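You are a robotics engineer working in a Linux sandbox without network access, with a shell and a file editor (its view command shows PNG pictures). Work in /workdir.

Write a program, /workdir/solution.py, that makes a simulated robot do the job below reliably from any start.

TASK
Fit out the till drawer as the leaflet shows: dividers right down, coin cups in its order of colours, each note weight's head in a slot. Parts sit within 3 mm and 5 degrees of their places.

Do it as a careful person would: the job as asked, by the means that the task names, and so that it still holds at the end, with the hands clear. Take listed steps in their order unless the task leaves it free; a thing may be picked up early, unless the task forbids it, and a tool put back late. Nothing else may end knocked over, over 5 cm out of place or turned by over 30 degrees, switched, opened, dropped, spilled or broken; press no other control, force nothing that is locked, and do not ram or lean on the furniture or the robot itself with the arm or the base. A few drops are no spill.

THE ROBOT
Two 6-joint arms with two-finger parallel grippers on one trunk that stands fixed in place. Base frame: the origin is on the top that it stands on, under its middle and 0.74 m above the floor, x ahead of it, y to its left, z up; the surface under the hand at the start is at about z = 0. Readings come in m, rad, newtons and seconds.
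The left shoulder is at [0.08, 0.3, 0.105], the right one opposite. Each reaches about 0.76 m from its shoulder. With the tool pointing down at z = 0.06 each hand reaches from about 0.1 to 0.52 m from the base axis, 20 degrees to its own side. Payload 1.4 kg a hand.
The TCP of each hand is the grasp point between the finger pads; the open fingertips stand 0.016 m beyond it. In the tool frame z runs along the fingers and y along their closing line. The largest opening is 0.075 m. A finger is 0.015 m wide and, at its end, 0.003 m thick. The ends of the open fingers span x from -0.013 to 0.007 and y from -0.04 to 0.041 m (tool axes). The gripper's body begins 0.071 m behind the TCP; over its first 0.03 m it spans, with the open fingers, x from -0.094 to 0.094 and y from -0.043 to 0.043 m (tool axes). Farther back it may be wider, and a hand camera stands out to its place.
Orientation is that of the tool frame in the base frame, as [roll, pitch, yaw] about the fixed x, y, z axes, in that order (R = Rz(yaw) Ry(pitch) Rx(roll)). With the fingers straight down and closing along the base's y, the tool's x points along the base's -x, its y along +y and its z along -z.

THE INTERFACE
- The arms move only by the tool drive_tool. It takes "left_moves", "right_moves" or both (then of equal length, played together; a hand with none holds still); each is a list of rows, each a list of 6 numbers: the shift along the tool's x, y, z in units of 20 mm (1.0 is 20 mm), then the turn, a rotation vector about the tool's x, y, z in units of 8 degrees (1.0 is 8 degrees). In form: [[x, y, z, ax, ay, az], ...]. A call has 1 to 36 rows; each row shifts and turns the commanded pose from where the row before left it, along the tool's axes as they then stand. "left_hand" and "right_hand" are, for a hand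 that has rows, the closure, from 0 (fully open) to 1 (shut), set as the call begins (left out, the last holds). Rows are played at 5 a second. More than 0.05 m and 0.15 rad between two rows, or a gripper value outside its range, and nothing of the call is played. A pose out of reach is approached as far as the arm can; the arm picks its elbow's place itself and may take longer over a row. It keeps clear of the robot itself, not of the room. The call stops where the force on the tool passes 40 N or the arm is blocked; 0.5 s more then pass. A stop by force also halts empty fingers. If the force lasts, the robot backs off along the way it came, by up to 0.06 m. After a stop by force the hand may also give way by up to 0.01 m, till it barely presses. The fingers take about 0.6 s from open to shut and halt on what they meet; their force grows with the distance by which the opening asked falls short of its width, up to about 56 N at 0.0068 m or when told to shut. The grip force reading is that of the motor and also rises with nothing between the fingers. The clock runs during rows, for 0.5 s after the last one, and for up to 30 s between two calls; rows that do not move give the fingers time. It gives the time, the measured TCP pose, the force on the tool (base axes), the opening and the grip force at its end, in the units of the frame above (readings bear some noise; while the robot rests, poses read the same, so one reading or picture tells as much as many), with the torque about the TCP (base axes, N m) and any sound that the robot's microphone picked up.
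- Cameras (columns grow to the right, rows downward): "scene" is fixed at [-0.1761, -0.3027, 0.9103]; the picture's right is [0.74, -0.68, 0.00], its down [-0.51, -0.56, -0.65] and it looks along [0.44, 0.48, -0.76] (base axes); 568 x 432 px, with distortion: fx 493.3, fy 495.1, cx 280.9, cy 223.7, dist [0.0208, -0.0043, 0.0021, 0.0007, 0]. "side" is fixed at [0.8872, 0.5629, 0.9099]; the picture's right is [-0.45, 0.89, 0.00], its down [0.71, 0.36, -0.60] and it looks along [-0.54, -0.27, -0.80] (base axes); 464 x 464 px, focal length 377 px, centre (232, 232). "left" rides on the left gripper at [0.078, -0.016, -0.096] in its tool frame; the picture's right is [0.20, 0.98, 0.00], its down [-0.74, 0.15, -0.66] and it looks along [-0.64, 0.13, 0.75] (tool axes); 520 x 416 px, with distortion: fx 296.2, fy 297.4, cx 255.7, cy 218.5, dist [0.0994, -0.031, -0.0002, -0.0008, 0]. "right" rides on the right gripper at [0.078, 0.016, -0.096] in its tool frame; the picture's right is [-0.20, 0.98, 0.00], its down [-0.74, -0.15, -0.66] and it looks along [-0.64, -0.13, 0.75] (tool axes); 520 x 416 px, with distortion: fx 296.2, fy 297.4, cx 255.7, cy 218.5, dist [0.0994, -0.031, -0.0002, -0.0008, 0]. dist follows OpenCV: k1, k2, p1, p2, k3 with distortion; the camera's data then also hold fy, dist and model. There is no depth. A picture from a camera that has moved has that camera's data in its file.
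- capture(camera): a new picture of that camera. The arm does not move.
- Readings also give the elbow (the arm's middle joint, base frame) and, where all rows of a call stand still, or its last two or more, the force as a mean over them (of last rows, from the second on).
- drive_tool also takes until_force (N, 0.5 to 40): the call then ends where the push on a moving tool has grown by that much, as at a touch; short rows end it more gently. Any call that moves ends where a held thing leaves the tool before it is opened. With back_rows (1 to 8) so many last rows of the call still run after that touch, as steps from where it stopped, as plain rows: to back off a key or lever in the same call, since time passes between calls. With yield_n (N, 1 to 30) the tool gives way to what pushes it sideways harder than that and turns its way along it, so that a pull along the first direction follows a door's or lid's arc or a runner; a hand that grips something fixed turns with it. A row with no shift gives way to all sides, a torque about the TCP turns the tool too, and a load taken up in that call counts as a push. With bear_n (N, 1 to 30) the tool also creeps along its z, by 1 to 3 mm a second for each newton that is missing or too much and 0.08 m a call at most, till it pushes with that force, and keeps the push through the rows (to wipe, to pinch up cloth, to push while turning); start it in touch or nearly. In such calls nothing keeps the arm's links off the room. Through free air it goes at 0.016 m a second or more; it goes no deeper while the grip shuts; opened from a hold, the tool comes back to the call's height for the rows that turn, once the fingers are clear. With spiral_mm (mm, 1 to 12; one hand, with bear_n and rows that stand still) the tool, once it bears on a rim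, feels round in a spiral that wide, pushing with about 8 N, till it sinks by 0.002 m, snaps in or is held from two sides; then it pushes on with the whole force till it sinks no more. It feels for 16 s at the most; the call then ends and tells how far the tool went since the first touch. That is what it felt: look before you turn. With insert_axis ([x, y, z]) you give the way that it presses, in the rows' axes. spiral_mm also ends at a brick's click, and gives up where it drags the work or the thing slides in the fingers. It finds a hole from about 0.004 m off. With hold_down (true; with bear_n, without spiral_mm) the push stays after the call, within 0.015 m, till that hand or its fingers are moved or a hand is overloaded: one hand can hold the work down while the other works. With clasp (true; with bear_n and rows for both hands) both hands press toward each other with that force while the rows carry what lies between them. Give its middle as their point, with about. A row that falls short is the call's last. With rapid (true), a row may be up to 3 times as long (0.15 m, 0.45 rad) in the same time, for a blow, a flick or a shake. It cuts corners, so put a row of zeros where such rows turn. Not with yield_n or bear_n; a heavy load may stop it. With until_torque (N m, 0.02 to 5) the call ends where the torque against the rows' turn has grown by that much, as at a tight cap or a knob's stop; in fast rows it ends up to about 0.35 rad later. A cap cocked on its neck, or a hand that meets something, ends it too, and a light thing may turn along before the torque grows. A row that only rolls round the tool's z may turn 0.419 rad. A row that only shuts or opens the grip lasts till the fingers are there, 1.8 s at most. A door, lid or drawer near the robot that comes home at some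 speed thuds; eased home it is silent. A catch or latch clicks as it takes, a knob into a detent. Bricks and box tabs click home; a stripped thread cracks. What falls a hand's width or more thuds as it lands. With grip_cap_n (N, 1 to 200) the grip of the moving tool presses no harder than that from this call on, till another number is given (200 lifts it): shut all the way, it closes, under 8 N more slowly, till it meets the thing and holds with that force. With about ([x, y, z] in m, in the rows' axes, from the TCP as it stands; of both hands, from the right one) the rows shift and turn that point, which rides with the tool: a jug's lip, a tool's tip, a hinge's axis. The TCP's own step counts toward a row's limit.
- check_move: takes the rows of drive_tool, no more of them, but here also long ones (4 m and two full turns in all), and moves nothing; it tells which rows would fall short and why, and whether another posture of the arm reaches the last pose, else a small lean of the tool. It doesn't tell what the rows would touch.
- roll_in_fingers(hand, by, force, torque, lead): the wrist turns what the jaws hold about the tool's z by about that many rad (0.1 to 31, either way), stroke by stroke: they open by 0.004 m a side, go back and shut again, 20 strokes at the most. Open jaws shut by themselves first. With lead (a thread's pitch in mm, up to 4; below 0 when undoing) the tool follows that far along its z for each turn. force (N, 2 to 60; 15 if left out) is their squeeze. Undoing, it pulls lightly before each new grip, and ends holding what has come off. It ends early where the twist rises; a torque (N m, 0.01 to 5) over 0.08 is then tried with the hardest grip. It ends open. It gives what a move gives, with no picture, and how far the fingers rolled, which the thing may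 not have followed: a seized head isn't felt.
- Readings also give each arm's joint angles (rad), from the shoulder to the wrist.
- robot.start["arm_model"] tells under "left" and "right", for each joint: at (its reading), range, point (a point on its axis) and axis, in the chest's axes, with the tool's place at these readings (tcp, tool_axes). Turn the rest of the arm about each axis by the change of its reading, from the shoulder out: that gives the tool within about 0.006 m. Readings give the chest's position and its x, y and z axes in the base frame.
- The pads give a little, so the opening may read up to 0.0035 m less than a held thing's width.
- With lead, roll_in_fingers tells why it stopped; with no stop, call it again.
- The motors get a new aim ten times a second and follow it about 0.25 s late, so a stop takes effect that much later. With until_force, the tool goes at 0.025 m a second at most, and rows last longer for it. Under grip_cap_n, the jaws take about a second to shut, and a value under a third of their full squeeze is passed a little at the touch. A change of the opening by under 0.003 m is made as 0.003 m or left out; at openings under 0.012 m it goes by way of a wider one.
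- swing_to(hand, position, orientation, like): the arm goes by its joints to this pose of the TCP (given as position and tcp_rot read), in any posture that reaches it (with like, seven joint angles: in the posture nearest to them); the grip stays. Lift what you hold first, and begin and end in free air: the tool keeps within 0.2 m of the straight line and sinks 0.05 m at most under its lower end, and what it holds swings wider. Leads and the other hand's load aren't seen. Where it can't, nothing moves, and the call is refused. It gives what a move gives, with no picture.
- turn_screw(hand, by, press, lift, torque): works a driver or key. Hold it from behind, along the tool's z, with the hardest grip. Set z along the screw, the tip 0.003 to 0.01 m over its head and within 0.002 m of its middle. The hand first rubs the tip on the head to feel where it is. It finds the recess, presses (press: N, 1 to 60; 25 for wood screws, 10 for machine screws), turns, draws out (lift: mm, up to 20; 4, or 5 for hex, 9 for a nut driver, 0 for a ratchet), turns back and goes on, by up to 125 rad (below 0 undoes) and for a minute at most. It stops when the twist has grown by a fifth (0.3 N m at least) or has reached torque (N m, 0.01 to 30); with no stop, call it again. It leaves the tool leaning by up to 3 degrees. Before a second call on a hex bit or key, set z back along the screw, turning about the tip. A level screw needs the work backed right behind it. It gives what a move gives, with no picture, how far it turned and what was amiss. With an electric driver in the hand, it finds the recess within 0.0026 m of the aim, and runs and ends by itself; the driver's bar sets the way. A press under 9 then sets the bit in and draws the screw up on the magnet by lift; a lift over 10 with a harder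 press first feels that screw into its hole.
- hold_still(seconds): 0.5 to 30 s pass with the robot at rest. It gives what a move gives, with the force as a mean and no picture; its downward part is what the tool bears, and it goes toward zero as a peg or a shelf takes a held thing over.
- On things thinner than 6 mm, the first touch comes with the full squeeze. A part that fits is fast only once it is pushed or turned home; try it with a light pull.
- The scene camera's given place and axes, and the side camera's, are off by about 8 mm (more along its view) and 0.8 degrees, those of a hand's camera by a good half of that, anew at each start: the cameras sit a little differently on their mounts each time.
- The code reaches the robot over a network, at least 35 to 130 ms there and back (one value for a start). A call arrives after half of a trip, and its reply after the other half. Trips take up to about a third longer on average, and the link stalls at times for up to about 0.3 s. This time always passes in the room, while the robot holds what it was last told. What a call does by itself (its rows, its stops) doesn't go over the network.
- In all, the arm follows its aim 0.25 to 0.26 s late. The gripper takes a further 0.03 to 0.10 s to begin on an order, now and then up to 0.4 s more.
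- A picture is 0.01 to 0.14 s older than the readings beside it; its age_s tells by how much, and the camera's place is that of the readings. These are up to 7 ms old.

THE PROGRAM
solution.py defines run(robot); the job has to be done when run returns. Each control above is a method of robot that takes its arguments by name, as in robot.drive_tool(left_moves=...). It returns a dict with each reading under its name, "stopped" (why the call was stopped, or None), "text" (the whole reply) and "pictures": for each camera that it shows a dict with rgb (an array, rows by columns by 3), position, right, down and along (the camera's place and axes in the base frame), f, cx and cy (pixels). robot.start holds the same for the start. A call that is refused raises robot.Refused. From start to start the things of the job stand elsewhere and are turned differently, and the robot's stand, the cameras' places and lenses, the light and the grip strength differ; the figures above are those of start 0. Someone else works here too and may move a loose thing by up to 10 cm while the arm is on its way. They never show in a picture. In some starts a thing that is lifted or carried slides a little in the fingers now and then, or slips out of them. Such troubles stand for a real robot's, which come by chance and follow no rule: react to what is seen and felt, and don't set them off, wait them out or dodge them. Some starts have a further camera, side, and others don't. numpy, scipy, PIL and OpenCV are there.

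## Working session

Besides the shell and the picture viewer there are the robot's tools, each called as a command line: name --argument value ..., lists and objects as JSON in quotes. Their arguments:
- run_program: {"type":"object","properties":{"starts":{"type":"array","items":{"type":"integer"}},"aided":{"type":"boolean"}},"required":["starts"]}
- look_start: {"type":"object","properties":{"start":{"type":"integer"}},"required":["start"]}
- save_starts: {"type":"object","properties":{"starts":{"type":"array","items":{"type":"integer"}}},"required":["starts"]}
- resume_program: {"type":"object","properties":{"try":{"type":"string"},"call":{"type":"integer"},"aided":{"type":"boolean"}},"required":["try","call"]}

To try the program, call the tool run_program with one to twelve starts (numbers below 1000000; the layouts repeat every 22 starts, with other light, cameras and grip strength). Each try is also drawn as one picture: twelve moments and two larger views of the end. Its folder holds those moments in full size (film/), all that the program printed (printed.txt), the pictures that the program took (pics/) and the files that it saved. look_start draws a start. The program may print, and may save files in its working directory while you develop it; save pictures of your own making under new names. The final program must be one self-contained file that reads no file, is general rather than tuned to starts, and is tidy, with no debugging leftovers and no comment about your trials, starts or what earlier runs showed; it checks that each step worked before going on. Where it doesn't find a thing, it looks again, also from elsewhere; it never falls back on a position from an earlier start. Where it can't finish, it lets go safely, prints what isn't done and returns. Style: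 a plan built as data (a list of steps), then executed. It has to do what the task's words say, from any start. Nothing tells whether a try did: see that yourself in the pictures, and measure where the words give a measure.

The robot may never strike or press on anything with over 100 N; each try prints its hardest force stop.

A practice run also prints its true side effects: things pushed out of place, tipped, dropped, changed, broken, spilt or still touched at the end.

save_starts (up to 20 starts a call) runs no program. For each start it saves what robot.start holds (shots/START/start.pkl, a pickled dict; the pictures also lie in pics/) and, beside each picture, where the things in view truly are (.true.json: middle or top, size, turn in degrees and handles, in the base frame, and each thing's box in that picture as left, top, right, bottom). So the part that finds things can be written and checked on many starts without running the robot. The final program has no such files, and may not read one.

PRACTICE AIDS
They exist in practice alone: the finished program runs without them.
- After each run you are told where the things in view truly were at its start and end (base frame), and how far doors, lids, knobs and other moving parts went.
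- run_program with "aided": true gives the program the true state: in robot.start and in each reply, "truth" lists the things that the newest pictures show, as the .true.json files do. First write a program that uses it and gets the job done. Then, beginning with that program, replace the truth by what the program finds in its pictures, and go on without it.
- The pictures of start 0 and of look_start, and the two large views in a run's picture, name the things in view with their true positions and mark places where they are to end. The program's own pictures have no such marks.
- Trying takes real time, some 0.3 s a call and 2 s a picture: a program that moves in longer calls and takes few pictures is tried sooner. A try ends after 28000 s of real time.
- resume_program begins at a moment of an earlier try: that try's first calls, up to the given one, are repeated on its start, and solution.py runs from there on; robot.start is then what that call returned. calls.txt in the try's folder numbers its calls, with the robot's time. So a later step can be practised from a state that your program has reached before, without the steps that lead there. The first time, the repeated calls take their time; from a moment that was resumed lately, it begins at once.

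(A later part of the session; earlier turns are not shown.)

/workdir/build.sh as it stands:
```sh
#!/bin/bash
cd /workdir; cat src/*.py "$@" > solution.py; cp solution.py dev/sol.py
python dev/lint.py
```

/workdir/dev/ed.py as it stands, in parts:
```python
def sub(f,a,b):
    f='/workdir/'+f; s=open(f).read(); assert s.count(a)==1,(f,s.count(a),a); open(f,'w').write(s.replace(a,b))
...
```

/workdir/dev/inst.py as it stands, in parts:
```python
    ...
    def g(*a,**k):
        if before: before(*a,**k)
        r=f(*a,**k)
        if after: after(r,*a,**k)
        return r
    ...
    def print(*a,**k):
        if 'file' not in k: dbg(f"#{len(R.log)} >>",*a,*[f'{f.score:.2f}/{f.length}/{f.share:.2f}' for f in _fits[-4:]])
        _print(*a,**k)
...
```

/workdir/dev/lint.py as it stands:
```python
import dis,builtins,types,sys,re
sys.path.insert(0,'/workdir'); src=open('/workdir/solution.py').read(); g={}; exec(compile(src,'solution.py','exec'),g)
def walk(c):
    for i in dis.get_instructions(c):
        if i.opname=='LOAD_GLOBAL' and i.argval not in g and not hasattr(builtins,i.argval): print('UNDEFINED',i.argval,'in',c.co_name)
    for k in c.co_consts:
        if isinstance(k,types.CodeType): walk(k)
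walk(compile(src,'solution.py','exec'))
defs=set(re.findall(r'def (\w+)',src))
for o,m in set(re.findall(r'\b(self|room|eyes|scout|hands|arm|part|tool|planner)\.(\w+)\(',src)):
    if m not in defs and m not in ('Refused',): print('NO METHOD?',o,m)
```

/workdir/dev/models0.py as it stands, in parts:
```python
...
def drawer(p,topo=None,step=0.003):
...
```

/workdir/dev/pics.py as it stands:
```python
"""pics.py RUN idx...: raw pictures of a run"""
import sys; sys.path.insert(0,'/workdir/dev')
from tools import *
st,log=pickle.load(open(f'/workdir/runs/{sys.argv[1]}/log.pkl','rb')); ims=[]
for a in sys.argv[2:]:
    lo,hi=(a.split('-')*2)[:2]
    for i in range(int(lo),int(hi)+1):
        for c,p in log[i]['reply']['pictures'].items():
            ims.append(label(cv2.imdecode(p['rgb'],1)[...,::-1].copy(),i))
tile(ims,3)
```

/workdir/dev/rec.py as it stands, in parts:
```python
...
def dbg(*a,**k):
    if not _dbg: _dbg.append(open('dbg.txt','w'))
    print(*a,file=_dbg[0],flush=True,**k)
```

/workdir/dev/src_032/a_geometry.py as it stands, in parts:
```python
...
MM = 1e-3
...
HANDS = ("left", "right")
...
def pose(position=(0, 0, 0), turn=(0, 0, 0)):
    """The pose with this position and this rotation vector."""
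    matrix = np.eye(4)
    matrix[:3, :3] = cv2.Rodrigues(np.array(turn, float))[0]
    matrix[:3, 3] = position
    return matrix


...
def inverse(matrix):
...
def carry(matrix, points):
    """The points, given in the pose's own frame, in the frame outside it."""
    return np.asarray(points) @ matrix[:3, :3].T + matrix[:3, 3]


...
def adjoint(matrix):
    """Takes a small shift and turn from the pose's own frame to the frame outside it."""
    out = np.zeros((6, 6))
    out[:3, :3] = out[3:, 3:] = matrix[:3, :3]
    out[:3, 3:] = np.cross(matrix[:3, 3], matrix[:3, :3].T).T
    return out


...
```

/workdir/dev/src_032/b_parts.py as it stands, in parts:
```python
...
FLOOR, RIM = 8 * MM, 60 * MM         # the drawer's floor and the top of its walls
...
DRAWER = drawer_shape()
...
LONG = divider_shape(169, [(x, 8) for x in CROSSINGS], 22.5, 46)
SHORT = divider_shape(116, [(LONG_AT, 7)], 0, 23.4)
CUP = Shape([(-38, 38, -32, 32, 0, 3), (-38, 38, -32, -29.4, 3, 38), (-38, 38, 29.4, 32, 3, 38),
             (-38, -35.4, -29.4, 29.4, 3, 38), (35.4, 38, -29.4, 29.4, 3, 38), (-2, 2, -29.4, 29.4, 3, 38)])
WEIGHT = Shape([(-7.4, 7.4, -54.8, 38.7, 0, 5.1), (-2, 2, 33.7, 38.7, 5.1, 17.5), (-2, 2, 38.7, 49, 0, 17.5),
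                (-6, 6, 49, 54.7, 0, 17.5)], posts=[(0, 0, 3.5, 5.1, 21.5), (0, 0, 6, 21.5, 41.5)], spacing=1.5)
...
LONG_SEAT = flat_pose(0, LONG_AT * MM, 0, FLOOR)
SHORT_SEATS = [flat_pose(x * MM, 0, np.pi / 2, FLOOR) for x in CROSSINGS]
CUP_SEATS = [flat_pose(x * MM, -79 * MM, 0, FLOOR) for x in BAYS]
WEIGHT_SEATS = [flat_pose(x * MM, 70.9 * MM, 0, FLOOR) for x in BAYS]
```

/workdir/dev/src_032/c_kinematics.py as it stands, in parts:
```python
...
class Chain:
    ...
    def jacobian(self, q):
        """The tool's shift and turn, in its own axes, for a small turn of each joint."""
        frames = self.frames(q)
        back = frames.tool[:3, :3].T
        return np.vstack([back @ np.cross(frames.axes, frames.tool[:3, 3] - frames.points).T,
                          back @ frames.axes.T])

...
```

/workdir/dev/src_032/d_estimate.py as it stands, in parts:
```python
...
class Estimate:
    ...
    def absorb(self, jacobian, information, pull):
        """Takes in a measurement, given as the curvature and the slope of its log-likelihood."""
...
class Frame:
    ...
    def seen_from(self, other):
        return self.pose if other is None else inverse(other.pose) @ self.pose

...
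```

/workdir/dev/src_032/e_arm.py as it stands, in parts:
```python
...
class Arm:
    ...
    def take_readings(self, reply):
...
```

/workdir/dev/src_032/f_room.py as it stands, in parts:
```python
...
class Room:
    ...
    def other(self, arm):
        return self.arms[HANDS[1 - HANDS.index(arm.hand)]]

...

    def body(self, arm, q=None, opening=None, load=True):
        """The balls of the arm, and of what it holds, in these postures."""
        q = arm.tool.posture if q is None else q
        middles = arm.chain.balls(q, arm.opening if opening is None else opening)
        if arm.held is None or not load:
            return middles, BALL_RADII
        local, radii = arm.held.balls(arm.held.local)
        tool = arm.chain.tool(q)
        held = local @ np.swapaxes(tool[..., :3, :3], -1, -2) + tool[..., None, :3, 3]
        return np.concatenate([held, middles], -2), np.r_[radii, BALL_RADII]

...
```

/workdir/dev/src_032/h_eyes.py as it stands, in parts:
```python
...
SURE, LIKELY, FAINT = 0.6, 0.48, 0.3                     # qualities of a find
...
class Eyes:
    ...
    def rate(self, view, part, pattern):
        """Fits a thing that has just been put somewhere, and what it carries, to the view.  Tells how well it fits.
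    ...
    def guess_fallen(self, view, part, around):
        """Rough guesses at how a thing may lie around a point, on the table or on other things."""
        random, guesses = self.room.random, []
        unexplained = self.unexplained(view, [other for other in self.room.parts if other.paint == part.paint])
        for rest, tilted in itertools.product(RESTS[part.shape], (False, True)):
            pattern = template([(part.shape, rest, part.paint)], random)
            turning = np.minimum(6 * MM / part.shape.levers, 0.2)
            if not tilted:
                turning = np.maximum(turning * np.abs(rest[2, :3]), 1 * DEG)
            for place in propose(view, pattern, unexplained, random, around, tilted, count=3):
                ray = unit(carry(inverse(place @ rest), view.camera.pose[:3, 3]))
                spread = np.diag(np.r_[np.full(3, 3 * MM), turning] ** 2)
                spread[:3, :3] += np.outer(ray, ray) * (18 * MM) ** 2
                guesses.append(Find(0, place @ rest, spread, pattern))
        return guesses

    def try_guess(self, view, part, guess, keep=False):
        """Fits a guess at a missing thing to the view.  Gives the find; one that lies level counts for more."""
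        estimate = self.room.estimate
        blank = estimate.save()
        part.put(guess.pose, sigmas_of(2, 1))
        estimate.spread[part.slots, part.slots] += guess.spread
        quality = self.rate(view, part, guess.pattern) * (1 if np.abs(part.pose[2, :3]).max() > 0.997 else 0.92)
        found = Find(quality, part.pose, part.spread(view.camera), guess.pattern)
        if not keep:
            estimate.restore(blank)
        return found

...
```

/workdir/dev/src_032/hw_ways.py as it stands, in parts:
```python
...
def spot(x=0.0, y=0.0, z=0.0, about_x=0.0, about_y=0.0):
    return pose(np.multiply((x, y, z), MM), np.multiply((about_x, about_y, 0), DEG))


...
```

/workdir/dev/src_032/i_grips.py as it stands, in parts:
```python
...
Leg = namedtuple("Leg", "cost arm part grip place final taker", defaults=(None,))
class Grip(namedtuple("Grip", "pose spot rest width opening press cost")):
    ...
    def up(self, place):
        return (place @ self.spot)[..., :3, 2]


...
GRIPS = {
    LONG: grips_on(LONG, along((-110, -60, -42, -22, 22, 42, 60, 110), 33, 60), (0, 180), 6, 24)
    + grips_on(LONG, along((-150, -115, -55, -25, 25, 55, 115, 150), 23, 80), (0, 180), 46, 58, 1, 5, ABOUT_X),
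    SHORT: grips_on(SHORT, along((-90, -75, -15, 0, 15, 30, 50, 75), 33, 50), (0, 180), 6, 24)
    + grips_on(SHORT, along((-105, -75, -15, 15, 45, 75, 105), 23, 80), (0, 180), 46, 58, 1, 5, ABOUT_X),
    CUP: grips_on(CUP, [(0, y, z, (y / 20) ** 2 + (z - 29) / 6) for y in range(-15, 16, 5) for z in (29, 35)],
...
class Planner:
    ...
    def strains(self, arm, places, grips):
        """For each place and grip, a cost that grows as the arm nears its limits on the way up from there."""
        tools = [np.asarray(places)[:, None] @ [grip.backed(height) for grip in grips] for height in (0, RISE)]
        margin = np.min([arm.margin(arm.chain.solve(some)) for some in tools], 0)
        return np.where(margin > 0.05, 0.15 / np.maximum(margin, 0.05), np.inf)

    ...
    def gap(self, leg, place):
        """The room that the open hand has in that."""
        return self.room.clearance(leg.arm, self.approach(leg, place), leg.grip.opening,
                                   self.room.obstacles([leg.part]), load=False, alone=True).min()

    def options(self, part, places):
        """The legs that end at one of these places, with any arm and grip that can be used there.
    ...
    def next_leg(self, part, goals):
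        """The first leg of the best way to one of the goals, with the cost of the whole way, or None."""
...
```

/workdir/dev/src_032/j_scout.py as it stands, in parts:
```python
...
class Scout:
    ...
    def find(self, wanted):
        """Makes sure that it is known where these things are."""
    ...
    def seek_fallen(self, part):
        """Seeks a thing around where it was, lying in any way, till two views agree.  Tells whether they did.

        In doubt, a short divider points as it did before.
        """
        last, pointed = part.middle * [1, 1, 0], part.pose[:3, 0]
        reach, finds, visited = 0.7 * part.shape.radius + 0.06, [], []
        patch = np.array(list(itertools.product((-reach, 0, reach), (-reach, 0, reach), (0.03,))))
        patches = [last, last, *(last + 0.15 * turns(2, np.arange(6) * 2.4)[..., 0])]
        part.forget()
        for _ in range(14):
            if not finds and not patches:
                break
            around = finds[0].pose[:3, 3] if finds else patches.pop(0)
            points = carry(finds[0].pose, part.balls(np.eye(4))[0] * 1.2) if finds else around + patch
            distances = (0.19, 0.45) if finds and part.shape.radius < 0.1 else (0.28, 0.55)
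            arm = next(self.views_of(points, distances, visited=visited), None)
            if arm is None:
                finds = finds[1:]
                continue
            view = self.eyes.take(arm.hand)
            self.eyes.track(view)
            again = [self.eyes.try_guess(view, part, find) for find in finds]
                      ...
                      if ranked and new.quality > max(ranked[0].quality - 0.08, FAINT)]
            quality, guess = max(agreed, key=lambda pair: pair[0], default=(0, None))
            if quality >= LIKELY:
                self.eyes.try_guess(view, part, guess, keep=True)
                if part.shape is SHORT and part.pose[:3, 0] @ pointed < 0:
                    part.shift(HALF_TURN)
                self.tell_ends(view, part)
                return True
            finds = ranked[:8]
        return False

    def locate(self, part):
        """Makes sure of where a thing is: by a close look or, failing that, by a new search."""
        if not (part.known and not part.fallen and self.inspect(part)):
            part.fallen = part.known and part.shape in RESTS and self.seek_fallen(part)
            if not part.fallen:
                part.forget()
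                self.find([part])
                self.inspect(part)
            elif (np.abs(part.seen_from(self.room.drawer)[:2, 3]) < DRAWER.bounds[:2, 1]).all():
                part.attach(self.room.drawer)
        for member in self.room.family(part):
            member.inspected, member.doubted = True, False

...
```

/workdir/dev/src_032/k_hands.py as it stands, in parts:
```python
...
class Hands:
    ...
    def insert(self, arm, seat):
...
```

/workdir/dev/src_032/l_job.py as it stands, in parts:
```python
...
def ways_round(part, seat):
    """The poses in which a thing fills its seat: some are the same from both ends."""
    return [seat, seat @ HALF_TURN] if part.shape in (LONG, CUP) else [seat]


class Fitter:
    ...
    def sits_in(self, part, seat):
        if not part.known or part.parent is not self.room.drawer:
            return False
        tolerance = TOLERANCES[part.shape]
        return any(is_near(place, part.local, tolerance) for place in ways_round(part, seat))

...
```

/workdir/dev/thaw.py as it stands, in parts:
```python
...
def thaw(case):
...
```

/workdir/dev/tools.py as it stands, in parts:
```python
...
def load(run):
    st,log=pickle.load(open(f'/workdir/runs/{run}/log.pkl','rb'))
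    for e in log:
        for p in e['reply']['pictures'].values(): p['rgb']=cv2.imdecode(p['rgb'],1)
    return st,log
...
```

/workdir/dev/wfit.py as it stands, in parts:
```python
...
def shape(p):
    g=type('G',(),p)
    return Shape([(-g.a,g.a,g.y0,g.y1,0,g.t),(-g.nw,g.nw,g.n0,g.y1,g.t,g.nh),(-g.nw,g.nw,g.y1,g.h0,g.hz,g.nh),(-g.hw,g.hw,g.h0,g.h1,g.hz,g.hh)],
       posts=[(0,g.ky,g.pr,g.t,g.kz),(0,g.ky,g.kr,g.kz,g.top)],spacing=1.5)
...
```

```bash
cd /workdir && export OMP_NUM_THREADS=1 OPENBLAS_NUM_THREADS=1 && ./build.sh dev/rec.py dev/inst.py && cat > dev/why.py <<'EOF'
"""why.py CASE: after seek_fallen, shows which grips could pick the part"""
import sys; sys.path.insert(0,'/workdir/dev')
from thaw import *
def found(case):
    F,part,R,log=thaw(case); i0=R.at
    ends=[int(l.split('-> #')[1].split()[0]) if '-> #' in l else i0+40 for l in open(f'/workdir/runs/{case.split("-")[0]}/dbg.txt') if l.startswith(f'#{i0} locate')]; end=ends[0] if ends else i0+30
    def views_of(*a,**k):
        while R.at<end:
            e=log[R.at]
            if e['call']=='capture' and e['args']['camera'] in HANDS: yield F.room.arms[e['args']['camera']]; continue
            if e['call']!='capture': F.room.arms[e['args'].get('hand') or ('left' if 'left_moves' in e['args'] else 'right')].take_readings(e['reply'])
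            R.at+=1
    F.scout.views_of=views_of
    ok=F.scout.seek_fallen(part); del F.scout.views_of
    return F,part,ok
if __name__=='__main__':
  for case in sys.argv[1:]:
    F,part,ok=found(case); print(case,ok)
    if not ok: continue
    print(' pose',np.round(part.middle*1e3),'up',np.round(part.pose[2,:3],2),'in drawer',np.round(part.seen_from(F.room.drawer)[:3],2).tolist(), np.round(part.seen_from(F.room.drawer)[:3,3]*1e3))
    P=F.planner; grips=[g for g in GRIPS[part.shape] if g.up(part.pose)[2]>.5]
    for arm in F.room.arms.values():
        st=P.strains(arm,[part.pose],grips)[0]
        rows=[(np.round(g.spot[:3,3]*1e3).astype(int).tolist(),round(g.cost,1),round(s,1),round(P.gap(Leg(0,arm,part,g,part.pose,True),part.pose)*1e3,1)) for g,s in zip(grips,st) if s<np.inf]
        print(' ',arm.hand,len(grips),len(rows),sorted(rows,key=lambda r:-r[3])[:6])
    seats={WEIGHT:WEIGHT_SEATS,SHORT:SHORT_SEATS,LONG:[LONG_SEAT],CUP:CUP_SEATS}[part.shape]
    seats=[s for s in seats if not any(F.sits_in(o,s) for o in F.room.parts if o.shape is part.shape)]
    t=time.time(); leg=P.next_leg(part,[F.room.drawer.pose@p for s in seats for p in ways_round(part,s)])
    print('  picks',len(P.options(part,[part.pose])),'leg',leg and (round(leg.cost,1),leg.arm.hand,leg.final,bool(leg.taker),np.round(leg.grip.spot[:3,3]*1e3)),f'{time.time()-t:.0f}s')
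EOF
python dev/why.py 032_start19-658 032_start112-599 032_start108-289
```

```text
032_start19-658 True
 pose [304. -88.  -1.] up [-1.   -0.01 -0.03] in drawer [[0.03, 0.14, -0.99, 0.22], [0.01, -0.99, -0.14, 0.01], [-1.0, -0.0, -0.03, -0.0]] [218.  13.  -0.]
  left 43 12 [([0, -35, 2], 1.8, np.float64(0.4), np.float64(-7.3)), ([0, -35, 2], 1.1, np.float64(0.5), np.float64(-7.7)), ([0, -45, 2], 1.8, np.float64(0.4), np.float64(-8.2)), ([0, -35, 2], 0.1, np.float64(1.1), np.float64(-9.0)), ([0, -45, 2], 1.1, np.float64(0.6), np.float64(-9.2)), ([0, -35, 2], 0.6, np.float64(0.8), np.float64(-9.3))]
  right 43 16 [([0, -35, 2], 1.8, np.float64(0.2), np.float64(-7.3)), ([0, -35, 2], 1.1, np.float64(0.2), np.float64(-7.7)), ([0, -45, 2], 1.8, np.float64(0.2), np.float64(-8.2)), ([0, -45, 2], 1.1, np.float64(0.2), np.float64(-9.2)), ([0, -35, 2], 0.6, np.float64(0.2), np.float64(-9.3)), ([0, -45, 2], 0.6, np.float64(0.2), np.float64(-10.7))]
  picks 0 leg None 0s
032_start112-599 True
 pose [ 443. -333.    7.] up [-1.    0.    0.03] in drawer [[0.01, 1.0, 0.07, 0.18], [-0.03, 0.07, -1.0, 0.15], [-1.0, 0.01, 0.03, 0.01]] [182. 154.   6.]
  left 43 0 []
  right 43 35 [([0, -35, 2], 1.8, np.float64(2.0), np.float64(-16.0)), ([0, -35, 2], 0.1, np.float64(0.7), np.float64(-20.0)), ([0, -45, 2], 0.1, np.float64(0.8), np.float64(-20.1)), ([0, -45, 2], 0.1, np.float64(0.7), np.float64(-20.1)), ([0, -35, 2], 0.1, np.float64(0.7), np.float64(-20.1)), ([0, -35, 2], 0.0, np.float64(0.7), np.float64(-20.1))]
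  picks 0 leg None 0s
032_start108-289 True
 pose [349. 513.  22.] up [-0.  0.  1.] in drawer [[0.17, 0.99, -0.0, 0.2], [-0.99, 0.17, -0.0, -0.04], [-0.0, 0.0, 1.0, -0.0]] [200. -40.  -0.]
  left 166 46 [([50, 0, 33], 1.1, np.float64(0.6), np.float64(-1.4)), ([50, 0, 33], 1.3, np.float64(0.3), np.float64(-2.0)), ([75, 0, 33], 2.9, np.float64(0.3), np.float64(-2.5)), ([50, 0, 33], 1.6, np.float64(0.3), np.float64(-2.6)), ([75, 0, 33], 2.3, np.float64(0.8), np.float64(-2.9)), ([75, 0, 33], 2.5, np.float64(0.4), np.float64(-3.6))]
  right 166 0 []
  picks 0 leg None 0s
```

```bash
cd /workdir && export OMP_NUM_THREADS=1 OPENBLAS_NUM_THREADS=1 && grep -h "slipped" runs/02[3-7]_*/printed.txt runs/031_*/printed.txt | sed 's/.*: the //; s/ slipped.*//' | sort | uniq -c; ls -d runs/02[3-7]_* runs/031_* | wc -l; V=1 python dev/thaw.py 032_start12-617 | tail -40; python - <<'EOF'
import sys; sys.path.insert(0,'/workdir/dev')
from tools import *
st,log=load('032_start12')
for i in (619,622,625):
    for t in log[i]['reply'].get('truth') or []:
        if 'weight' in t['name'] or 'drawer' in t['name']: print(i,{k:(np.round(v,3).tolist() if not isinstance(v,str) else v) for k,v in t.items() if k in('name','centre','size','turn','yaw_deg','foot_top_z')})
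EOF
```

```text
      2 blue cup
      1 note weight
      3 short divider
      2 white cup
      3 yellow cup
45
     v7 new q0.40 [593. 136.  59.] up [-1.   -0.   -0.02]
     v7 new q0.30 [572. 108.  27.] up [-1.  0. -0.]
     v7 new q0.33 [556. 130.  64.] up [-0.89 -0.23 -0.39]
     v7 new q0.33 [574. 115.  24.] up [-0.92  0.01 -0.4 ]
     v7 new q0.37 [582. 139.  45.] up [-0.67  0.13 -0.73]
     v7 new q0.39 [604. 116.  36.] up [ 1.   -0.   -0.01]
     v7 new q0.46 [587. 136.  69.] up [ 1.   -0.   -0.03]
     v7 new q0.34 [580. 163.  49.] up [ 0.61 -0.66 -0.44]
     v8 old q0.28 [590. 131.  50.] up [1.   0.01 0.03]
     v8 old q0.31 [587.  90.  30.] up [ 0.02 -0.01  1.  ]
     v8 old q0.26 [578. 164.  50.] up [ 0.6  -0.66 -0.45]
     v8 new q0.28 [558. 160.  73.] up [0.01 0.01 1.  ]
     v8 new q0.25 [560. 138.  71.] up [-0.04  0.    1.  ]
     v8 new q0.25 [583. 155.   8.] up [-0.03  0.02  1.  ]
     v8 new q0.29 [552. 144.  47.] up [-1.   -0.02 -0.04]
     v8 new q0.29 [553. 143.  47.] up [-1.   -0.01 -0.03]
     v8 new q0.29 [577.  70. -12.] up [1. 0. 0.]
     v9 new q0.32 [588. 133.  35.] up [0.02 0.   1.  ]
     v9 new q0.38 [590. 101.  35.] up [ 0.02 -0.01  1.  ]
     v9 new q0.32 [589.  79.  20.] up [0.16 0.23 0.96]
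     v9 new q0.33 [588. 122.  42.] up [-0.02  0.01  1.  ]
     v10 old q0.41 [588. 101.  37.] up [ 0.05 -0.01  1.  ]
     v10 old q0.34 [587. 122.  41.] up [-0.05  0.03  1.  ]
     v10 old q0.39 [587. 131.  35.] up [0.05 0.01 1.  ]
     v10 new q0.37 [584. 100.  54.] up [ 0.09 -0.    1.  ]
     v10 new q0.36 [581. 101.  54.] up [-0.26  0.06  0.96]
     v10 new q0.31 [581. 139.  50.] up [ 0.21 -0.04  0.98]
     v11 old q0.36 [578. 101.  53.] up [-0.27  0.05  0.96]
     v11 old q0.29 [576. 139.  46.] up [ 0.22 -0.02  0.98]
     v11 new q0.39 [548. 114.  93.] up [-0.02 -0.    1.  ]
     v11 new q0.33 [544. 134. 104.] up [-0.07 -0.    1.  ]
     v11 new q0.28 [560. 112.  56.] up [-0.59  0.01  0.81]
     v11 new q0.25 [551. 127.  72.] up [ 0.55 -0.63  0.55]
     v11 new q0.30 [551. 106.  54.] up [-1.    0.   -0.02]
     v11 new q0.27 [563.  99.  37.] up [-1.   -0.01  0.03]
     v11 new q0.29 [582. 129.  25.] up [-0.58 -0.07 -0.81]
     v11 new q0.30 [549. 132.  55.] up [ 1.    0.   -0.02]
     v11 new q0.25 [556. 128.  45.] up [ 1. -0.  0.]
     v11 new q0.34 [579. 102.  28.] up [ 0.5   0.1  -0.86]
032_start12-617 note weight False views 12  28s
619 {'name': 'till drawer', 'centre': [0.383, 0.31, 0.033], 'size': [0.37, 0.294, 0.066], 'foot_top_z': [0.0, 0.066]}
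619 {'name': 'note weight', 'centre': [0.469, 0.271, 0.029], 'size': [0.016, 0.11, 0.042], 'foot_top_z': [0.008, 0.05]}
619 {'name': 'note weight', 'centre': [0.526, -0.004, 0.021], 'size': [0.016, 0.11, 0.042], 'foot_top_z': [0.0, 0.042]}
619 {'name': 'note weight', 'centre': [0.459, 0.195, 0.015], 'size': [0.016, 0.11, 0.042], 'foot_top_z': [0.006, 0.024]}
619 {'name': 'note weight', 'centre': [0.627, -0.163, 0.021], 'size': [0.016, 0.11, 0.042], 'foot_top_z': [0.0, 0.042]}
619 {'name': 'till drawer leaflet', 'centre': [0.672, 0.25, 0.133], 'size': [0.42, 0.193, 0.265], 'foot_top_z': [0.0, 0.265]}
622 {'name': 'till drawer', 'centre': [0.383, 0.31, 0.033], 'size': [0.37, 0.294, 0.066], 'foot_top_z': [0.0, 0.066]}
622 {'name': 'note weight', 'centre': [0.469, 0.271, 0.029], 'size': [0.016, 0.11, 0.042], 'foot_top_z': [0.008, 0.05]}
622 {'name': 'note weight', 'centre': [0.526, -0.004, 0.021], 'size': [0.016, 0.11, 0.042], 'foot_top_z': [0.0, 0.042]}
622 {'name': 'note weight', 'centre': [0.459, 0.195, 0.015], 'size': [0.016, 0.11, 0.042], 'foot_top_z': [0.006, 0.024]}
622 {'name': 'note weight', 'centre': [0.627, -0.163, 0.021], 'size': [0.016, 0.11, 0.042], 'foot_top_z': [0.0, 0.042]}
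622 {'name': 'till drawer leaflet', 'centre': [0.672, 0.25, 0.133], 'size': [0.42, 0.193, 0.265], 'foot_top_z': [0.0, 0.265]}
625 {'name': 'till drawer', 'centre': [0.383, 0.31, 0.033], 'size': [0.37, 0.294, 0.066], 'foot_top_z': [0.0, 0.066]}
625 {'name': 'note weight', 'centre': [0.469, 0.271, 0.029], 'size': [0.016, 0.11, 0.042], 'foot_top_z': [0.008, 0.05]}
625 {'name': 'note weight', 'centre': [0.526, -0.004, 0.021], 'size': [0.016, 0.11, 0.042], 'foot_top_z': [0.0, 0.042]}
625 {'name': 'note weight', 'centre': [0.459, 0.195, 0.015], 'size': [0.016, 0.11, 0.042], 'foot_top_z': [0.006, 0.024]}
625 {'name': 'note weight', 'centre': [0.627, -0.163, 0.021], 'size': [0.016, 0.11, 0.042], 'foot_top_z': [0.0, 0.042]}
625 {'name': 'till drawer leaflet', 'centre': [0.672, 0.25, 0.133], 'size': [0.42, 0.193, 0.265], 'foot_top_z': [0.0, 0.265]}
```

```bash
cd /workdir && export OMP_NUM_THREADS=1 OPENBLAS_NUM_THREADS=1 && V=1 python dev/thaw.py 032_start12-617 | head -50; grep -n "FAULT\|slipped" runs/032_start12/dbg.txt | cut -c1-200; python dev/pics.py 032_start12 619-626
```

```text
     v1 new q0.64 [485. 204. -16.] up [-1.   -0.   -0.03]
     v1 new q0.26 [468. 238. -23.] up [-1.    0.    0.03]
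     v2 new q0.32 [456. 196.   8.] up [-1.    0.   -0.03]
     v3 old q0.45 [460. 195.  10.] up [-1.    0.   -0.02]
     v3 new q0.33 [554. 155.  79.] up [ 0.   -0.01  1.  ]
     v3 new q0.35 [554. 153.  78.] up [0.   0.02 1.  ]
     v3 new q0.32 [552. 155.  78.] up [-0.8   0.24  0.55]
     v3 new q0.31 [578. 193.  35.] up [0.65 0.55 0.53]
     v3 new q0.36 [589. 138.  39.] up [ 0.19 -0.44  0.88]
     v3 new q0.28 [547. 131.  55.] up [-1.   -0.   -0.02]
     v3 new q0.36 [562. 115.  35.] up [-1.   -0.02  0.02]
     v3 new q0.26 [566. 106.  50.] up [-0.44 -0.29  0.85]
     v3 new q0.34 [546. 143.  55.] up [ 1.   -0.   -0.02]
     v3 new q0.32 [590. 100.  21.] up [1. 0. 0.]
     v3 new q0.39 [590. 100.  15.] up [ 0.61 -0.43 -0.67]
     v3 new q0.30 [566. 157.  43.] up [ 0.61 -0.73  0.31]
     v4 old q0.30 [588. 138.  41.] up [ 0.2  -0.47  0.86]
     v4 old q0.30 [558. 153.  77.] up [0.04 0.01 1.  ]
     v4 old q0.29 [554. 139.  48.] up [ 1.   -0.05 -0.  ]
     v4 old q0.26 [591.  95.  26.] up [1.   0.   0.03]
     v4 new q0.34 [563. 106.  75.] up [0.04 0.01 1.  ]
     v4 new q0.34 [567.  83.  67.] up [-0.04 -0.    1.  ]
     v4 new q0.34 [563. 107.  73.] up [-0.02  0.02  1.  ]
     v4 new q0.34 [569.  97.  47.] up [-0.52  0.15  0.84]
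     v4 new q0.29 [585. 121.  56.] up [-1.   -0.02 -0.04]
     v4 new q0.27 [586. 107.  56.] up [ 1.    0.   -0.04]
     v5 new q0.37 [590.  82.  30.] up [-0.03  0.    1.  ]
     v5 new q0.29 [590.  65.  17.] up [0.17 0.6  0.78]
     v5 new q0.34 [587. 106.  29.] up [-0.18  0.61  0.78]
     v5 new q0.30 [584.  88.  63.] up [0.17 0.34 0.92]
     v5 new q0.30 [594.  93.  33.] up [-0.53  0.54 -0.66]
     v7 new q0.36 [571. 119.  70.] up [-0.  0.  1.]
     v7 new q0.36 [586.  96.  40.] up [0.01 0.   1.  ]
     v7 new q0.27 [580. 122.  36.] up [ 0.34 -0.04  0.94]
     v7 new q0.40 [593. 136.  59.] up [-1.   -0.   -0.02]
     v7 new q0.30 [572. 108.  27.] up [-1.  0. -0.]
     v7 new q0.33 [556. 130.  64.] up [-0.89 -0.23 -0.39]
     v7 new q0.33 [574. 115.  24.] up [-0.92  0.01 -0.4 ]
     v7 new q0.37 [582. 139.  45.] up [-0.67  0.13 -0.73]
     v7 new q0.39 [604. 116.  36.] up [ 1.   -0.   -0.01]
     v7 new q0.46 [587. 136.  69.] up [ 1.   -0.   -0.03]
     v7 new q0.34 [580. 163.  49.] up [ 0.61 -0.66 -0.44]
     v8 old q0.28 [590. 131.  50.] up [1.   0.01 0.03]
     v8 old q0.31 [587.  90.  30.] up [ 0.02 -0.01  1.  ]
     v8 old q0.26 [578. 164.  50.] up [ 0.6  -0.66 -0.45]
     v8 new q0.28 [558. 160.  73.] up [0.01 0.01 1.  ]
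     v8 new q0.25 [560. 138.  71.] up [-0.04  0.    1.  ]
     v8 new q0.25 [583. 155.   8.] up [-0.03  0.02  1.  ]
     v8 new q0.29 [552. 144.  47.] up [-1.   -0.02 -0.04]
     v8 new q0.29 [553. 143.  47.] up [-1.   -0.01 -0.03]
19:#129 FAULT drop short divider row 7/15 [378.7 415.3 85.3][0.3 0.1 5.4]
20:#129 >> the short dividers: the short divider slipped out of the left hand; trying again 0.73/1878/0.46 0.82/891/0.58 0.81/528/0.51 0.82/384/0.36
89:#433 FAULT drop red cup row 3/32 [407.4 -32.1 81.0][1.7 0.4 74.1]
90:#433 >> the coin cups: the red cup slipped out of the left hand; trying again 0.00/0/0.00 0.00/0/0.00 0.75/1029/0.88 0.62/993/0.89
132:#617 FAULT drop note weight row 12/15 [475.1 184.4 85.6][0.2 0.1 -88.1]
133:#617 >> the note weights: the note weight slipped out of the left hand; trying again 0.00/0/0.00 0.00/0/0.00 0.53/495/0.55 0.53/690/0.79
```

```bash
cd /workdir && cat dev/ed.py && cat > /tmp/e1.py <<'EOF'
import sys; sys.path.insert(0,'/workdir/dev')
from ed import *
sub('src/f_room.py','''    def body(self, arm, q=None''','''    def is_over_drawer(self, part):
        return (np.abs(carry(inverse(self.drawer.pose), part.middle)[:2]) < DRAWER.boxes[1, :2, 1]).all()

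    def ground(self, part, within):
        """Takes in that a thing lies on the table or the drawer's floor, unless it seems more than this over it."""
        points = part.shape.sharp.points
        lowest = points[carry(part.pose, points)[:, 2].argmin()]
        height = carry(part.pose, lowest)[2] - FLOOR * self.is_over_drawer(part)
        if height < within:
            rising = part.pose[2:3, :3] @ adjoint(pose(-lowest))[:3] @ part.jacobian()
            self.estimate.absorb(rising, np.eye(1) / MM ** 2, np.array([-height / MM ** 2]))

    def body(self, arm, q=None''')
sub('src/h_eyes.py','''        quality = self.rate(view, part, guess.pattern) * (1 if np.abs(part.pose[2, :3]).max() > 0.997 else 0.92)
''','''        self.room.ground(part, 0)
        quality = self.rate(view, part, guess.pattern) * (1 if np.abs(part.pose[2, :3]).max() > 0.997 else 0.92)
        self.room.ground(part, 8 * MM if keep else 0)
''')
sub('src/h_eyes.py','''        unexplained = self.unexplained(view, [other for other in self.room.parts if other.paint == part.paint])
''','''        alike = [other for other in self.room.parts if other.paint == part.paint]
        unexplained = self.unexplained(view, alike + [self.room.leaflet])
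''')
sub('src/j_scout.py','''            elif (np.abs(part.seen_from(self.room.drawer)[:2, 3]) < DRAWER.bounds[:2, 1]).all():''','''            elif self.room.is_over_drawer(part):''')
sub('src/j_scout.py','''        reach, finds, visited = 0.7 * part.shape.radius + 0.06, [], []''','''        reach, finds, visited, bar = 0.7 * part.shape.radius + 0.06, [], [], FAINT''')
sub('src/j_scout.py','''            around = finds[0].pose[:3, 3] if finds else patches.pop(0)
''','''            around, bar = (finds[0].pose[:3, 3], bar + 0.04) if finds else (patches.pop(0), FAINT)
''')
sub('src/j_scout.py','''            finds = ranked[:8]
''','''            finds = [find for find in ranked[:8] if find.quality > bar]
''')
sub('src/j_scout.py','''        In doubt, a short divider points as it did before.
''','''        Finds are followed up only while they get better.  In doubt, a short divider points as it did before.
''')
EOF
export OMP_NUM_THREADS=1 OPENBLAS_NUM_THREADS=1
C=$(ls dev/cases/*.pkl | grep -v "start5-7[79]\|start5-803\|108-3[0-9][0-9]"); echo $C | wc -w
A=$(echo $C | cut -d' ' -f1-10); B=$(echo $C | cut -d' ' -f11-)
(OUT=/tmp/a.png python dev/thaw.py $A > /tmp/old_a.txt 2>&1 & OUT=/tmp/b.png python dev/thaw.py $B > /tmp/old_b.txt 2>&1; wait); cat /tmp/old_a.txt /tmp/old_b.txt
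python /tmp/e1.py && ./build.sh dev/rec.py dev/inst.py
(OUT=/tmp/a.png python dev/thaw.py $A > /tmp/new_a.txt 2>&1 & OUT=/tmp/b.png python dev/thaw.py $B > /tmp/new_b.txt 2>&1; wait); echo NEW; cat /tmp/new_a.txt /tmp/new_b.txt
```

```text
def sub(f,a,b):
    f='/workdir/'+f; s=open(f).read(); assert s.count(a)==1,(f,s.count(a),a); open(f,'w').write(s.replace(a,b))
def cut(f,a,b,new):
    """replace from the start of a up to the start of b (b None: to the end)"""
    f='/workdir/'+f; s=open(f).read(); i=s.index(a); j=s.index(b,i+1) if b else len(s); open(f,'w').write(s[:i]+new+s[j:])
20
Traceback (most recent call last):
  File "/workdir/dev/thaw.py", line 22, in <module>
    case=os.path.basename(case).replace('.pkl',''); F,part,R,log=thaw(case); t=time.time(); i0=R.at; near=part.middle; nv=[0]; last=[]
                                                                 ~~~~^^^^^^
  File "/workdir/dev/thaw.py", line 8, in thaw
    if run not in logs: logs.clear(); logs[run]=load(run)
                                                ~~~~^^^^^
  File "/workdir/dev/tools.py", line 17, in load
    st,log=pickle.load(open(f'/workdir/runs/{run}/log.pkl','rb'))
                       ~~~~^^^^^^^^^^^^^^^^^^^^^^^^^^^^^^^^^^^^^
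FileNotFoundError: [Errno 2] No such file or directory: '/workdir/runs/028_start10/log.pkl'
032_start108-289 short divider True views 4 err [-2. -1. -1.] z -1..46 true [ 0. 46.] up [-0.  0.  1.] moved 42 8s
032_start112-159 short divider True views 4 err [-3. -1. -1.] z 52..107 true [ 52. 107.] up [0.04 0.   1.  ] moved 29 8s
032_start112-461 blue cup True views 2 err [-2. -3.  0.] z -0..39 true [ 0. 38.] up [ 0.01 -0.01  1.  ] moved 30 5s
032_start112-599 note weight True views 6 err [-2. -2.  0.] z -1..14 true [-2. 16.] up [-1.    0.    0.03] moved 76 8s
032_start12-129 short divider True views 5 err [ 4. -3. 17.] z 54..73 true [ 8. 84.] up [-0.04  1.    0.05] moved 17 11s
032_start12-433 red cup True views 4 err [ 1.  1. -0.] z -1..38 true [ 0. 38.] up [-0.01 -0.    1.  ] moved 70 6s
032_start12-617 note weight False views 12  27s
032_start19-204 short divider True views 4 err [ 4. -3.  0.] z 60..106 true [ 60. 106.] up [0. 0. 1.] moved 34 9s
032_start19-436 yellow cup True views 4 err [ 2. -2.  1.] z 0..40 true [ 0. 38.] up [ 0.01 -0.01  1.  ] moved 39 6s
032_start19-658 note weight True views 4 err [ 3. -0. -8.] z -8..8 true [-2. 16.] up [-1.   -0.01 -0.03] moved 46 5s
NEW
Traceback (most recent call last):
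  File "/workdir/dev/thaw.py", line 22, in <module>
    case=os.path.basename(case).replace('.pkl',''); F,part,R,log=thaw(case); t=time.time(); i0=R.at; near=part.middle; nv=[0]; last=[]
                                                                 ~~~~^^^^^^
  File "/workdir/dev/thaw.py", line 8, in thaw
    if run not in logs: logs.clear(); logs[run]=load(run)
                                                ~~~~^^^^^
  File "/workdir/dev/tools.py", line 17, in load
    st,log=pickle.load(open(f'/workdir/runs/{run}/log.pkl','rb'))
                       ~~~~^^^^^^^^^^^^^^^^^^^^^^^^^^^^^^^^^^^^^
FileNotFoundError: [Errno 2] No such file or directory: '/workdir/runs/028_start10/log.pkl'
032_start108-289 short divider True views 4 err [-4. -1. -0.] z -0..46 true [ 0. 46.] up [-0. -0.  1.] moved 43 13s
032_start112-159 short divider True views 5 err [-3. -2. -0.] z 52..107 true [ 52. 107.] up [0.04 0.   1.  ] moved 28 12s
032_start112-461 blue cup True views 2 err [-2. -3.  0.] z -0..39 true [ 0. 38.] up [ 0.01 -0.01  1.  ] moved 30 5s
032_start112-599 note weight True views 7 err [-2. -3.  0.] z -2..16 true [-2. 16.] up [-1.    0.04 -0.02] moved 76 11s
032_start12-129 short divider True views 6 err [-0. -2. -0.] z 8..84 true [ 8. 84.] up [-0.3   0.95 -0.03] moved 16 17s
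032_start12-433 red cup True views 4 err [ 1.  1. -0.] z -1..38 true [ 0. 38.] up [-0.01 -0.    1.  ] moved 70 6s
032_start12-617 note weight False views 12  26s
032_start19-204 short divider True views 4 err [ -3.   8. -22.] z 38..84 true [ 60. 106.] up [-0.   -0.02  1.  ] moved 40 16s
032_start19-436 yellow cup True views 4 err [ 1. -2.  1.] z 0..40 true [ 0. 38.] up [ 0.01 -0.01  1.  ] moved 39 6s
032_start19-658 note weight True views 4 err [ 2. -1. -1.] z -1..14 true [-2. 16.] up [-1.    0.01 -0.03] moved 45 5s
```

```bash
cd /workdir && export OMP_NUM_THREADS=1 OPENBLAS_NUM_THREADS=1; ls runs/*/log.pkl | tr '\n' ' '; df -h /workdir | tail -1; (V=1 OUT=/tmp/a.png python dev/thaw.py 032_start19-204 > /tmp/1.txt & V=1 OUT=/tmp/b.png python dev/thaw.py 032_start12-617 > /tmp/2.txt; wait); cat /tmp/1.txt; head -30 /tmp/2.txt; python dev/pics.py 032_start12 619-626
```

```text
runs/004_start0/log.pkl runs/005_start0/log.pkl runs/008_start1/log.pkl runs/010_start44/log.pkl runs/010_start46/log.pkl runs/011_start47/log.pkl runs/011_start48/log.pkl runs/011_start53/log.pkl runs/011_start54/log.pkl runs/011_start58/log.pkl runs/011_start60/log.pkl runs/011_start62/log.pkl runs/011_start64/log.pkl runs/011_start65/log.pkl runs/011_start66/log.pkl runs/012_start0/log.pkl runs/013_start10/log.pkl runs/013_start2/log.pkl runs/013_start20/log.pkl runs/013_start3/log.pkl runs/014_start10/log.pkl runs/014_start2/log.pkl runs/014_start3/log.pkl runs/015_start2/log.pkl runs/016_start0/log.pkl runs/017_start0/log.pkl runs/018_start0/log.pkl runs/030_start12/log.pkl runs/030_start19/log.pkl runs/030_start5/log.pkl runs/030_start8/log.pkl runs/031_start100/log.pkl runs/031_start101/log.pkl runs/031_start102/log.pkl runs/031_start103/log.pkl runs/031_start104/log.pkl runs/031_start105/log.pkl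 runs/031_start106/log.pkl runs/031_start107/log.pkl runs/031_start108/log.pkl runs/031_start109/log.pkl runs/031_start110/log.pkl runs/031_start111/log.pkl runs/032_start108/log.pkl runs/032_start112/log.pkl runs/032_start113/log.pkl runs/032_start114/log.pkl runs/032_start12/log.pkl runs/032_start19/log.pkl /dev/vda        252G  7.2G   74G   9% /
     v1 new q0.38 [375. 266.  68.] up [ 0.02 -0.01  1.  ]
     v1 new q0.31 [377. 241.  33.] up [0.01 0.03 1.  ]
     v1 new q0.33 [406. 242.  35.] up [ 0.03 -0.02  1.  ]
     v1 new q0.36 [352. 273.  57.] up [ 0.29 -0.78  0.55]
     v1 new q0.33 [403. 265.  43.] up [-0.02 -0.83  0.56]
     v1 new q0.41 [354. 248.  23.] up [-0.02  0.76  0.65]
     v1 new q0.34 [403. 224.  29.] up [0.   0.56 0.83]
     v1 new q0.44 [251. 141.  60.] up [-0.25 -0.02  0.97]
     v1 new q0.37 [337. 276.  47.] up [-0.    0.47  0.88]
     v1 new q0.42 [409. 227.  31.] up [ 0.04 -0.68  0.73]
     v1 new q0.33 [381. 225.  27.] up [-0.   -0.69  0.73]
     v1 new q0.43 [252. 161.  88.] up [ 0.52 -0.04  0.85]
     v1 new q0.53 [356. 229.  36.] up [-0.06 -0.56  0.83]
     v1 new q0.57 [254.  81.  34.] up [ 0.02 -0.06  1.  ]
     v1 new q0.30 [209. 163.  62.] up [-0.  1.  0.]
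     v1 new q0.26 [379. 251.  35.] up [-0.03  0.04  1.  ]
     v1 new q0.33 [421. 248.  54.] up [-0.01  0.56 -0.83]
     v1 new q0.47 [281. 258.  33.] up [-0.04 -0.81 -0.58]
     v2 old q0.44 [373. 274.  75.] up [0.02 0.   1.  ]
     v2 new q0.62 [344. 293.  47.] up [ 0. -0.  1.]
     v2 new q0.66 [350. 287.  59.] up [ 0.   -0.02  1.  ]
     v2 new q0.68 [375. 288.  55.] up [0.01 0.02 1.  ]
     v2 new q0.33 [346. 283.  29.] up [-0.02  0.91  0.42]
     v2 new q0.33 [320. 291.  13.] up [-0.   -0.91  0.42]
     v2 new q0.45 [340. 294.  45.] up [0.19 0.01 0.98]
     v2 new q0.26 [370. 277.  46.] up [0.04 0.72 0.69]
     v2 new q0.31 [333. 292.  17.] up [-0.    0.72  0.69]
     v2 new q0.27 [407. 290.  18.] up [0.   0.71 0.7 ]
     v2 new q0.48 [366. 304.  46.] up [ 0.2  -0.42  0.89]
     v2 new q0.38 [373. 299.  51.] up [-0.24  0.31  0.92]
     v2 new q0.45 [335. 296.  56.] up [0.3  0.32 0.9 ]
     v2 new q0.25 [366. 296.   2.] up [ 0.13 -0.72  0.69]
     v2 new q0.30 [407. 307.  31.] up [ 0.08 -0.31  0.95]
     v2 new q0.30 [344. 312.  25.] up [-0.03 -0.42  0.91]
     v2 new q0.41 [355. 301.  47.] up [-0.04 -0.41  0.91]
     v2 new q0.36 [396. 314.  24.] up [-0.02 -0.42 -0.91]
     v2 new q0.29 [383. 301.  44.] up [-0.18  0.27  0.94]
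     v2 new q0.43 [341. 310.  33.] up [ 0.09  0.41 -0.91]
     v2 new q0.29 [310. 289.  66.] up [ 0.36 -0.27 -0.89]
     v2 new q0.38 [343. 304.  45.] up [-0.16 -0.41 -0.9 ]
     v3 old q0.45 [374. 283.  56.] up [0.01 0.01 1.  ]
     v3 old q0.45 [349. 283.  58.] up [-0. -0.  1.]
     v3 old q0.43 [371. 274.  75.] up [ 0.02 -0.    1.  ]
     v3 new q0.30 [367. 257.  59.] up [-0.41  0.91 -0.02]
     v3 new q0.38 [348. 263.  64.] up [0.07 0.67 0.74]
     v3 new q0.34 [322. 275.  46.] up [-0.01  0.13  0.99]
     v3 new q0.29 [362. 277.  42.] up [-0.1 -0.   1. ]
     v3 new q0.34 [387. 173.  26.] up [-0.   -0.71  0.71]
     v3 new q0.27 [342. 257.  26.] up [-0.   -0.71  0.71]
     v3 new q0.28 [335. 274.  40.] up [-0.08 -0.13 -0.99]
     v3 new q0.53 [350. 277.  51.] up [-0.16 -0.09  0.98]
     v3 new q0.26 [356. 183.  81.] up [-0.47  0.45  0.76]
     v3 new q0.28 [405. 229.  27.] up [ 0. -1.  0.]
     v4 old q0.44 [353. 282.  53.] up [-0.11 -0.09  0.99]
     v4 old q0.47 [376. 285.  62.] up [-0.    0.02  1.  ]
     v4 old q0.68 [353. 285.  61.] up [-0.   -0.02  1.  ]
     v4 old q0.44 [370. 277.  75.] up [0.01 0.   1.  ]
     v4 old q0.27 [348. 266.  66.] up [0.05 0.67 0.74]
     v4 new q0.72 [357. 287.  60.] up [-0.01  0.02  1.  ]
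     v4 new q0.36 [406. 287.  61.] up [0.01 0.02 1.  ]
     v4 new q0.70 [357. 293.  49.] up [0.   0.02 1.  ]
     v4 new q0.29 [413. 289.  18.] up [0.04 0.9  0.43]
     v4 new q0.25 [400. 288.  34.] up [ 0.2  -0.9   0.39]
     v4 new q0.27 [436. 298.  57.] up [-0.31  0.43  0.85]
     v4 new q0.51 [365. 309.  34.] up [-0.1   0.42  0.9 ]
     v4 new q0.43 [358. 294.  17.] up [-0.02 -0.69  0.72]
     v4 new q0.32 [384. 292.  18.] up [-0.01 -0.71  0.7 ]
     v4 new q0.30 [443. 304.  43.] up [ 0.19 -0.43  0.88]
     v4 new q0.38 [360. 297.  62.] up [ 0.3  -0.42  0.86]
     v4 new q0.43 [362. 297.   3.] up [-0.    1.    0.02]
     v4 new q0.35 [363. 307.  35.] up [ 0.1   0.34 -0.93]
     v4 new q0.35 [343. 277.  92.] up [-0.61  0.42 -0.67]
     v4 new q0.25 [371. 302.  43.] up [ 0.17  0.32 -0.93]
     v4 new q0.51 [364. 297.   3.] up [-0.   -1.    0.01]
     v4 old q0.68 [353. 285.  61.] up [-0.   -0.02  1.  ]
032_start19-204 short divider True views 4 err [ -3.   8. -22.] z 38..84 true [ 60. 106.] up [-0.   -0.02  1.  ] moved 40 16s
     v1 new q0.44 [511.  -1.  21.] up [0. 0. 1.]
     v1 new q0.43 [506.   1.  25.] up [0.   0.02 1.  ]
     v1 new q0.42 [510.   1.  23.] up [-0.05  0.02  1.  ]
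     v1 new q0.32 [566.  54.  50.] up [0.03 0.61 0.79]
     v1 new q0.46 [460. 197.  14.] up [-1.   -0.   -0.04]
     v1 new q0.39 [448. 193.  33.] up [-0.96 -0.28 -0.07]
     v1 new q0.31 [438. 228.  35.] up [-0.94  0.34  0.07]
     v1 new q0.36 [452. 195.  15.] up [ 1.    0.01 -0.04]
     v1 new q0.32 [451. 232.  16.] up [ 1.   -0.01  0.04]
     v1 new q0.38 [450. 231.  17.] up [ 1.   -0.02  0.04]
     v1 new q0.43 [546. 101.  47.] up [ 0.77 -0.42 -0.49]
     v2 old q0.37 [459. 196.  14.] up [-1.    0.   -0.06]
     v2 old q0.28 [461. 196.  22.] up [-0.98 -0.18 -0.09]
     v2 old q0.36 [450. 232.  16.] up [ 1.   -0.    0.06]
     v2 new q0.25 [315. 186.  57.] up [0.19 0.57 0.8 ]
     v2 new q0.37 [291. 198.  42.] up [-0.87  0.49  0.02]
     v2 new q0.34 [451. 232.  16.] up [1.   0.   0.04]
     v3 old q0.42 [460. 196.  15.] up [-1.   -0.   -0.04]
     v3 new q0.33 [555. 154.  77.] up [-0.   -0.02  1.  ]
     v3 new q0.27 [569. 138.  53.] up [0. 0. 1.]
     v3 new q0.28 [553. 177.  76.] up [ 0.78 -0.3   0.55]
     v3 new q0.40 [553. 156.  79.] up [ 0.8  -0.14  0.58]
     v3 new q0.31 [560. 131.  37.] up [-1.    0.    0.01]
     v3 new q0.25 [582. 187.  20.] up [-1. -0. -0.]
     v3 new q0.36 [572. 102.  11.] up [-0.58  0.34 -0.74]
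     v3 new q0.33 [582. 116.  32.] up [ 1. -0. -0.]
     v3 new q0.28 [577. 169.  29.] up [ 0.61 -0.53 -0.59]
     v3 new q0.26 [560. 162.  50.] up [0.57 0.81 0.09]
     v5 new q0.42 [589. 103.  32.] up [-0.02 -0.01  1.  ]
     v5 new q0.39 [538.  16.  39.] up [-0.52  0.33  0.79]
```

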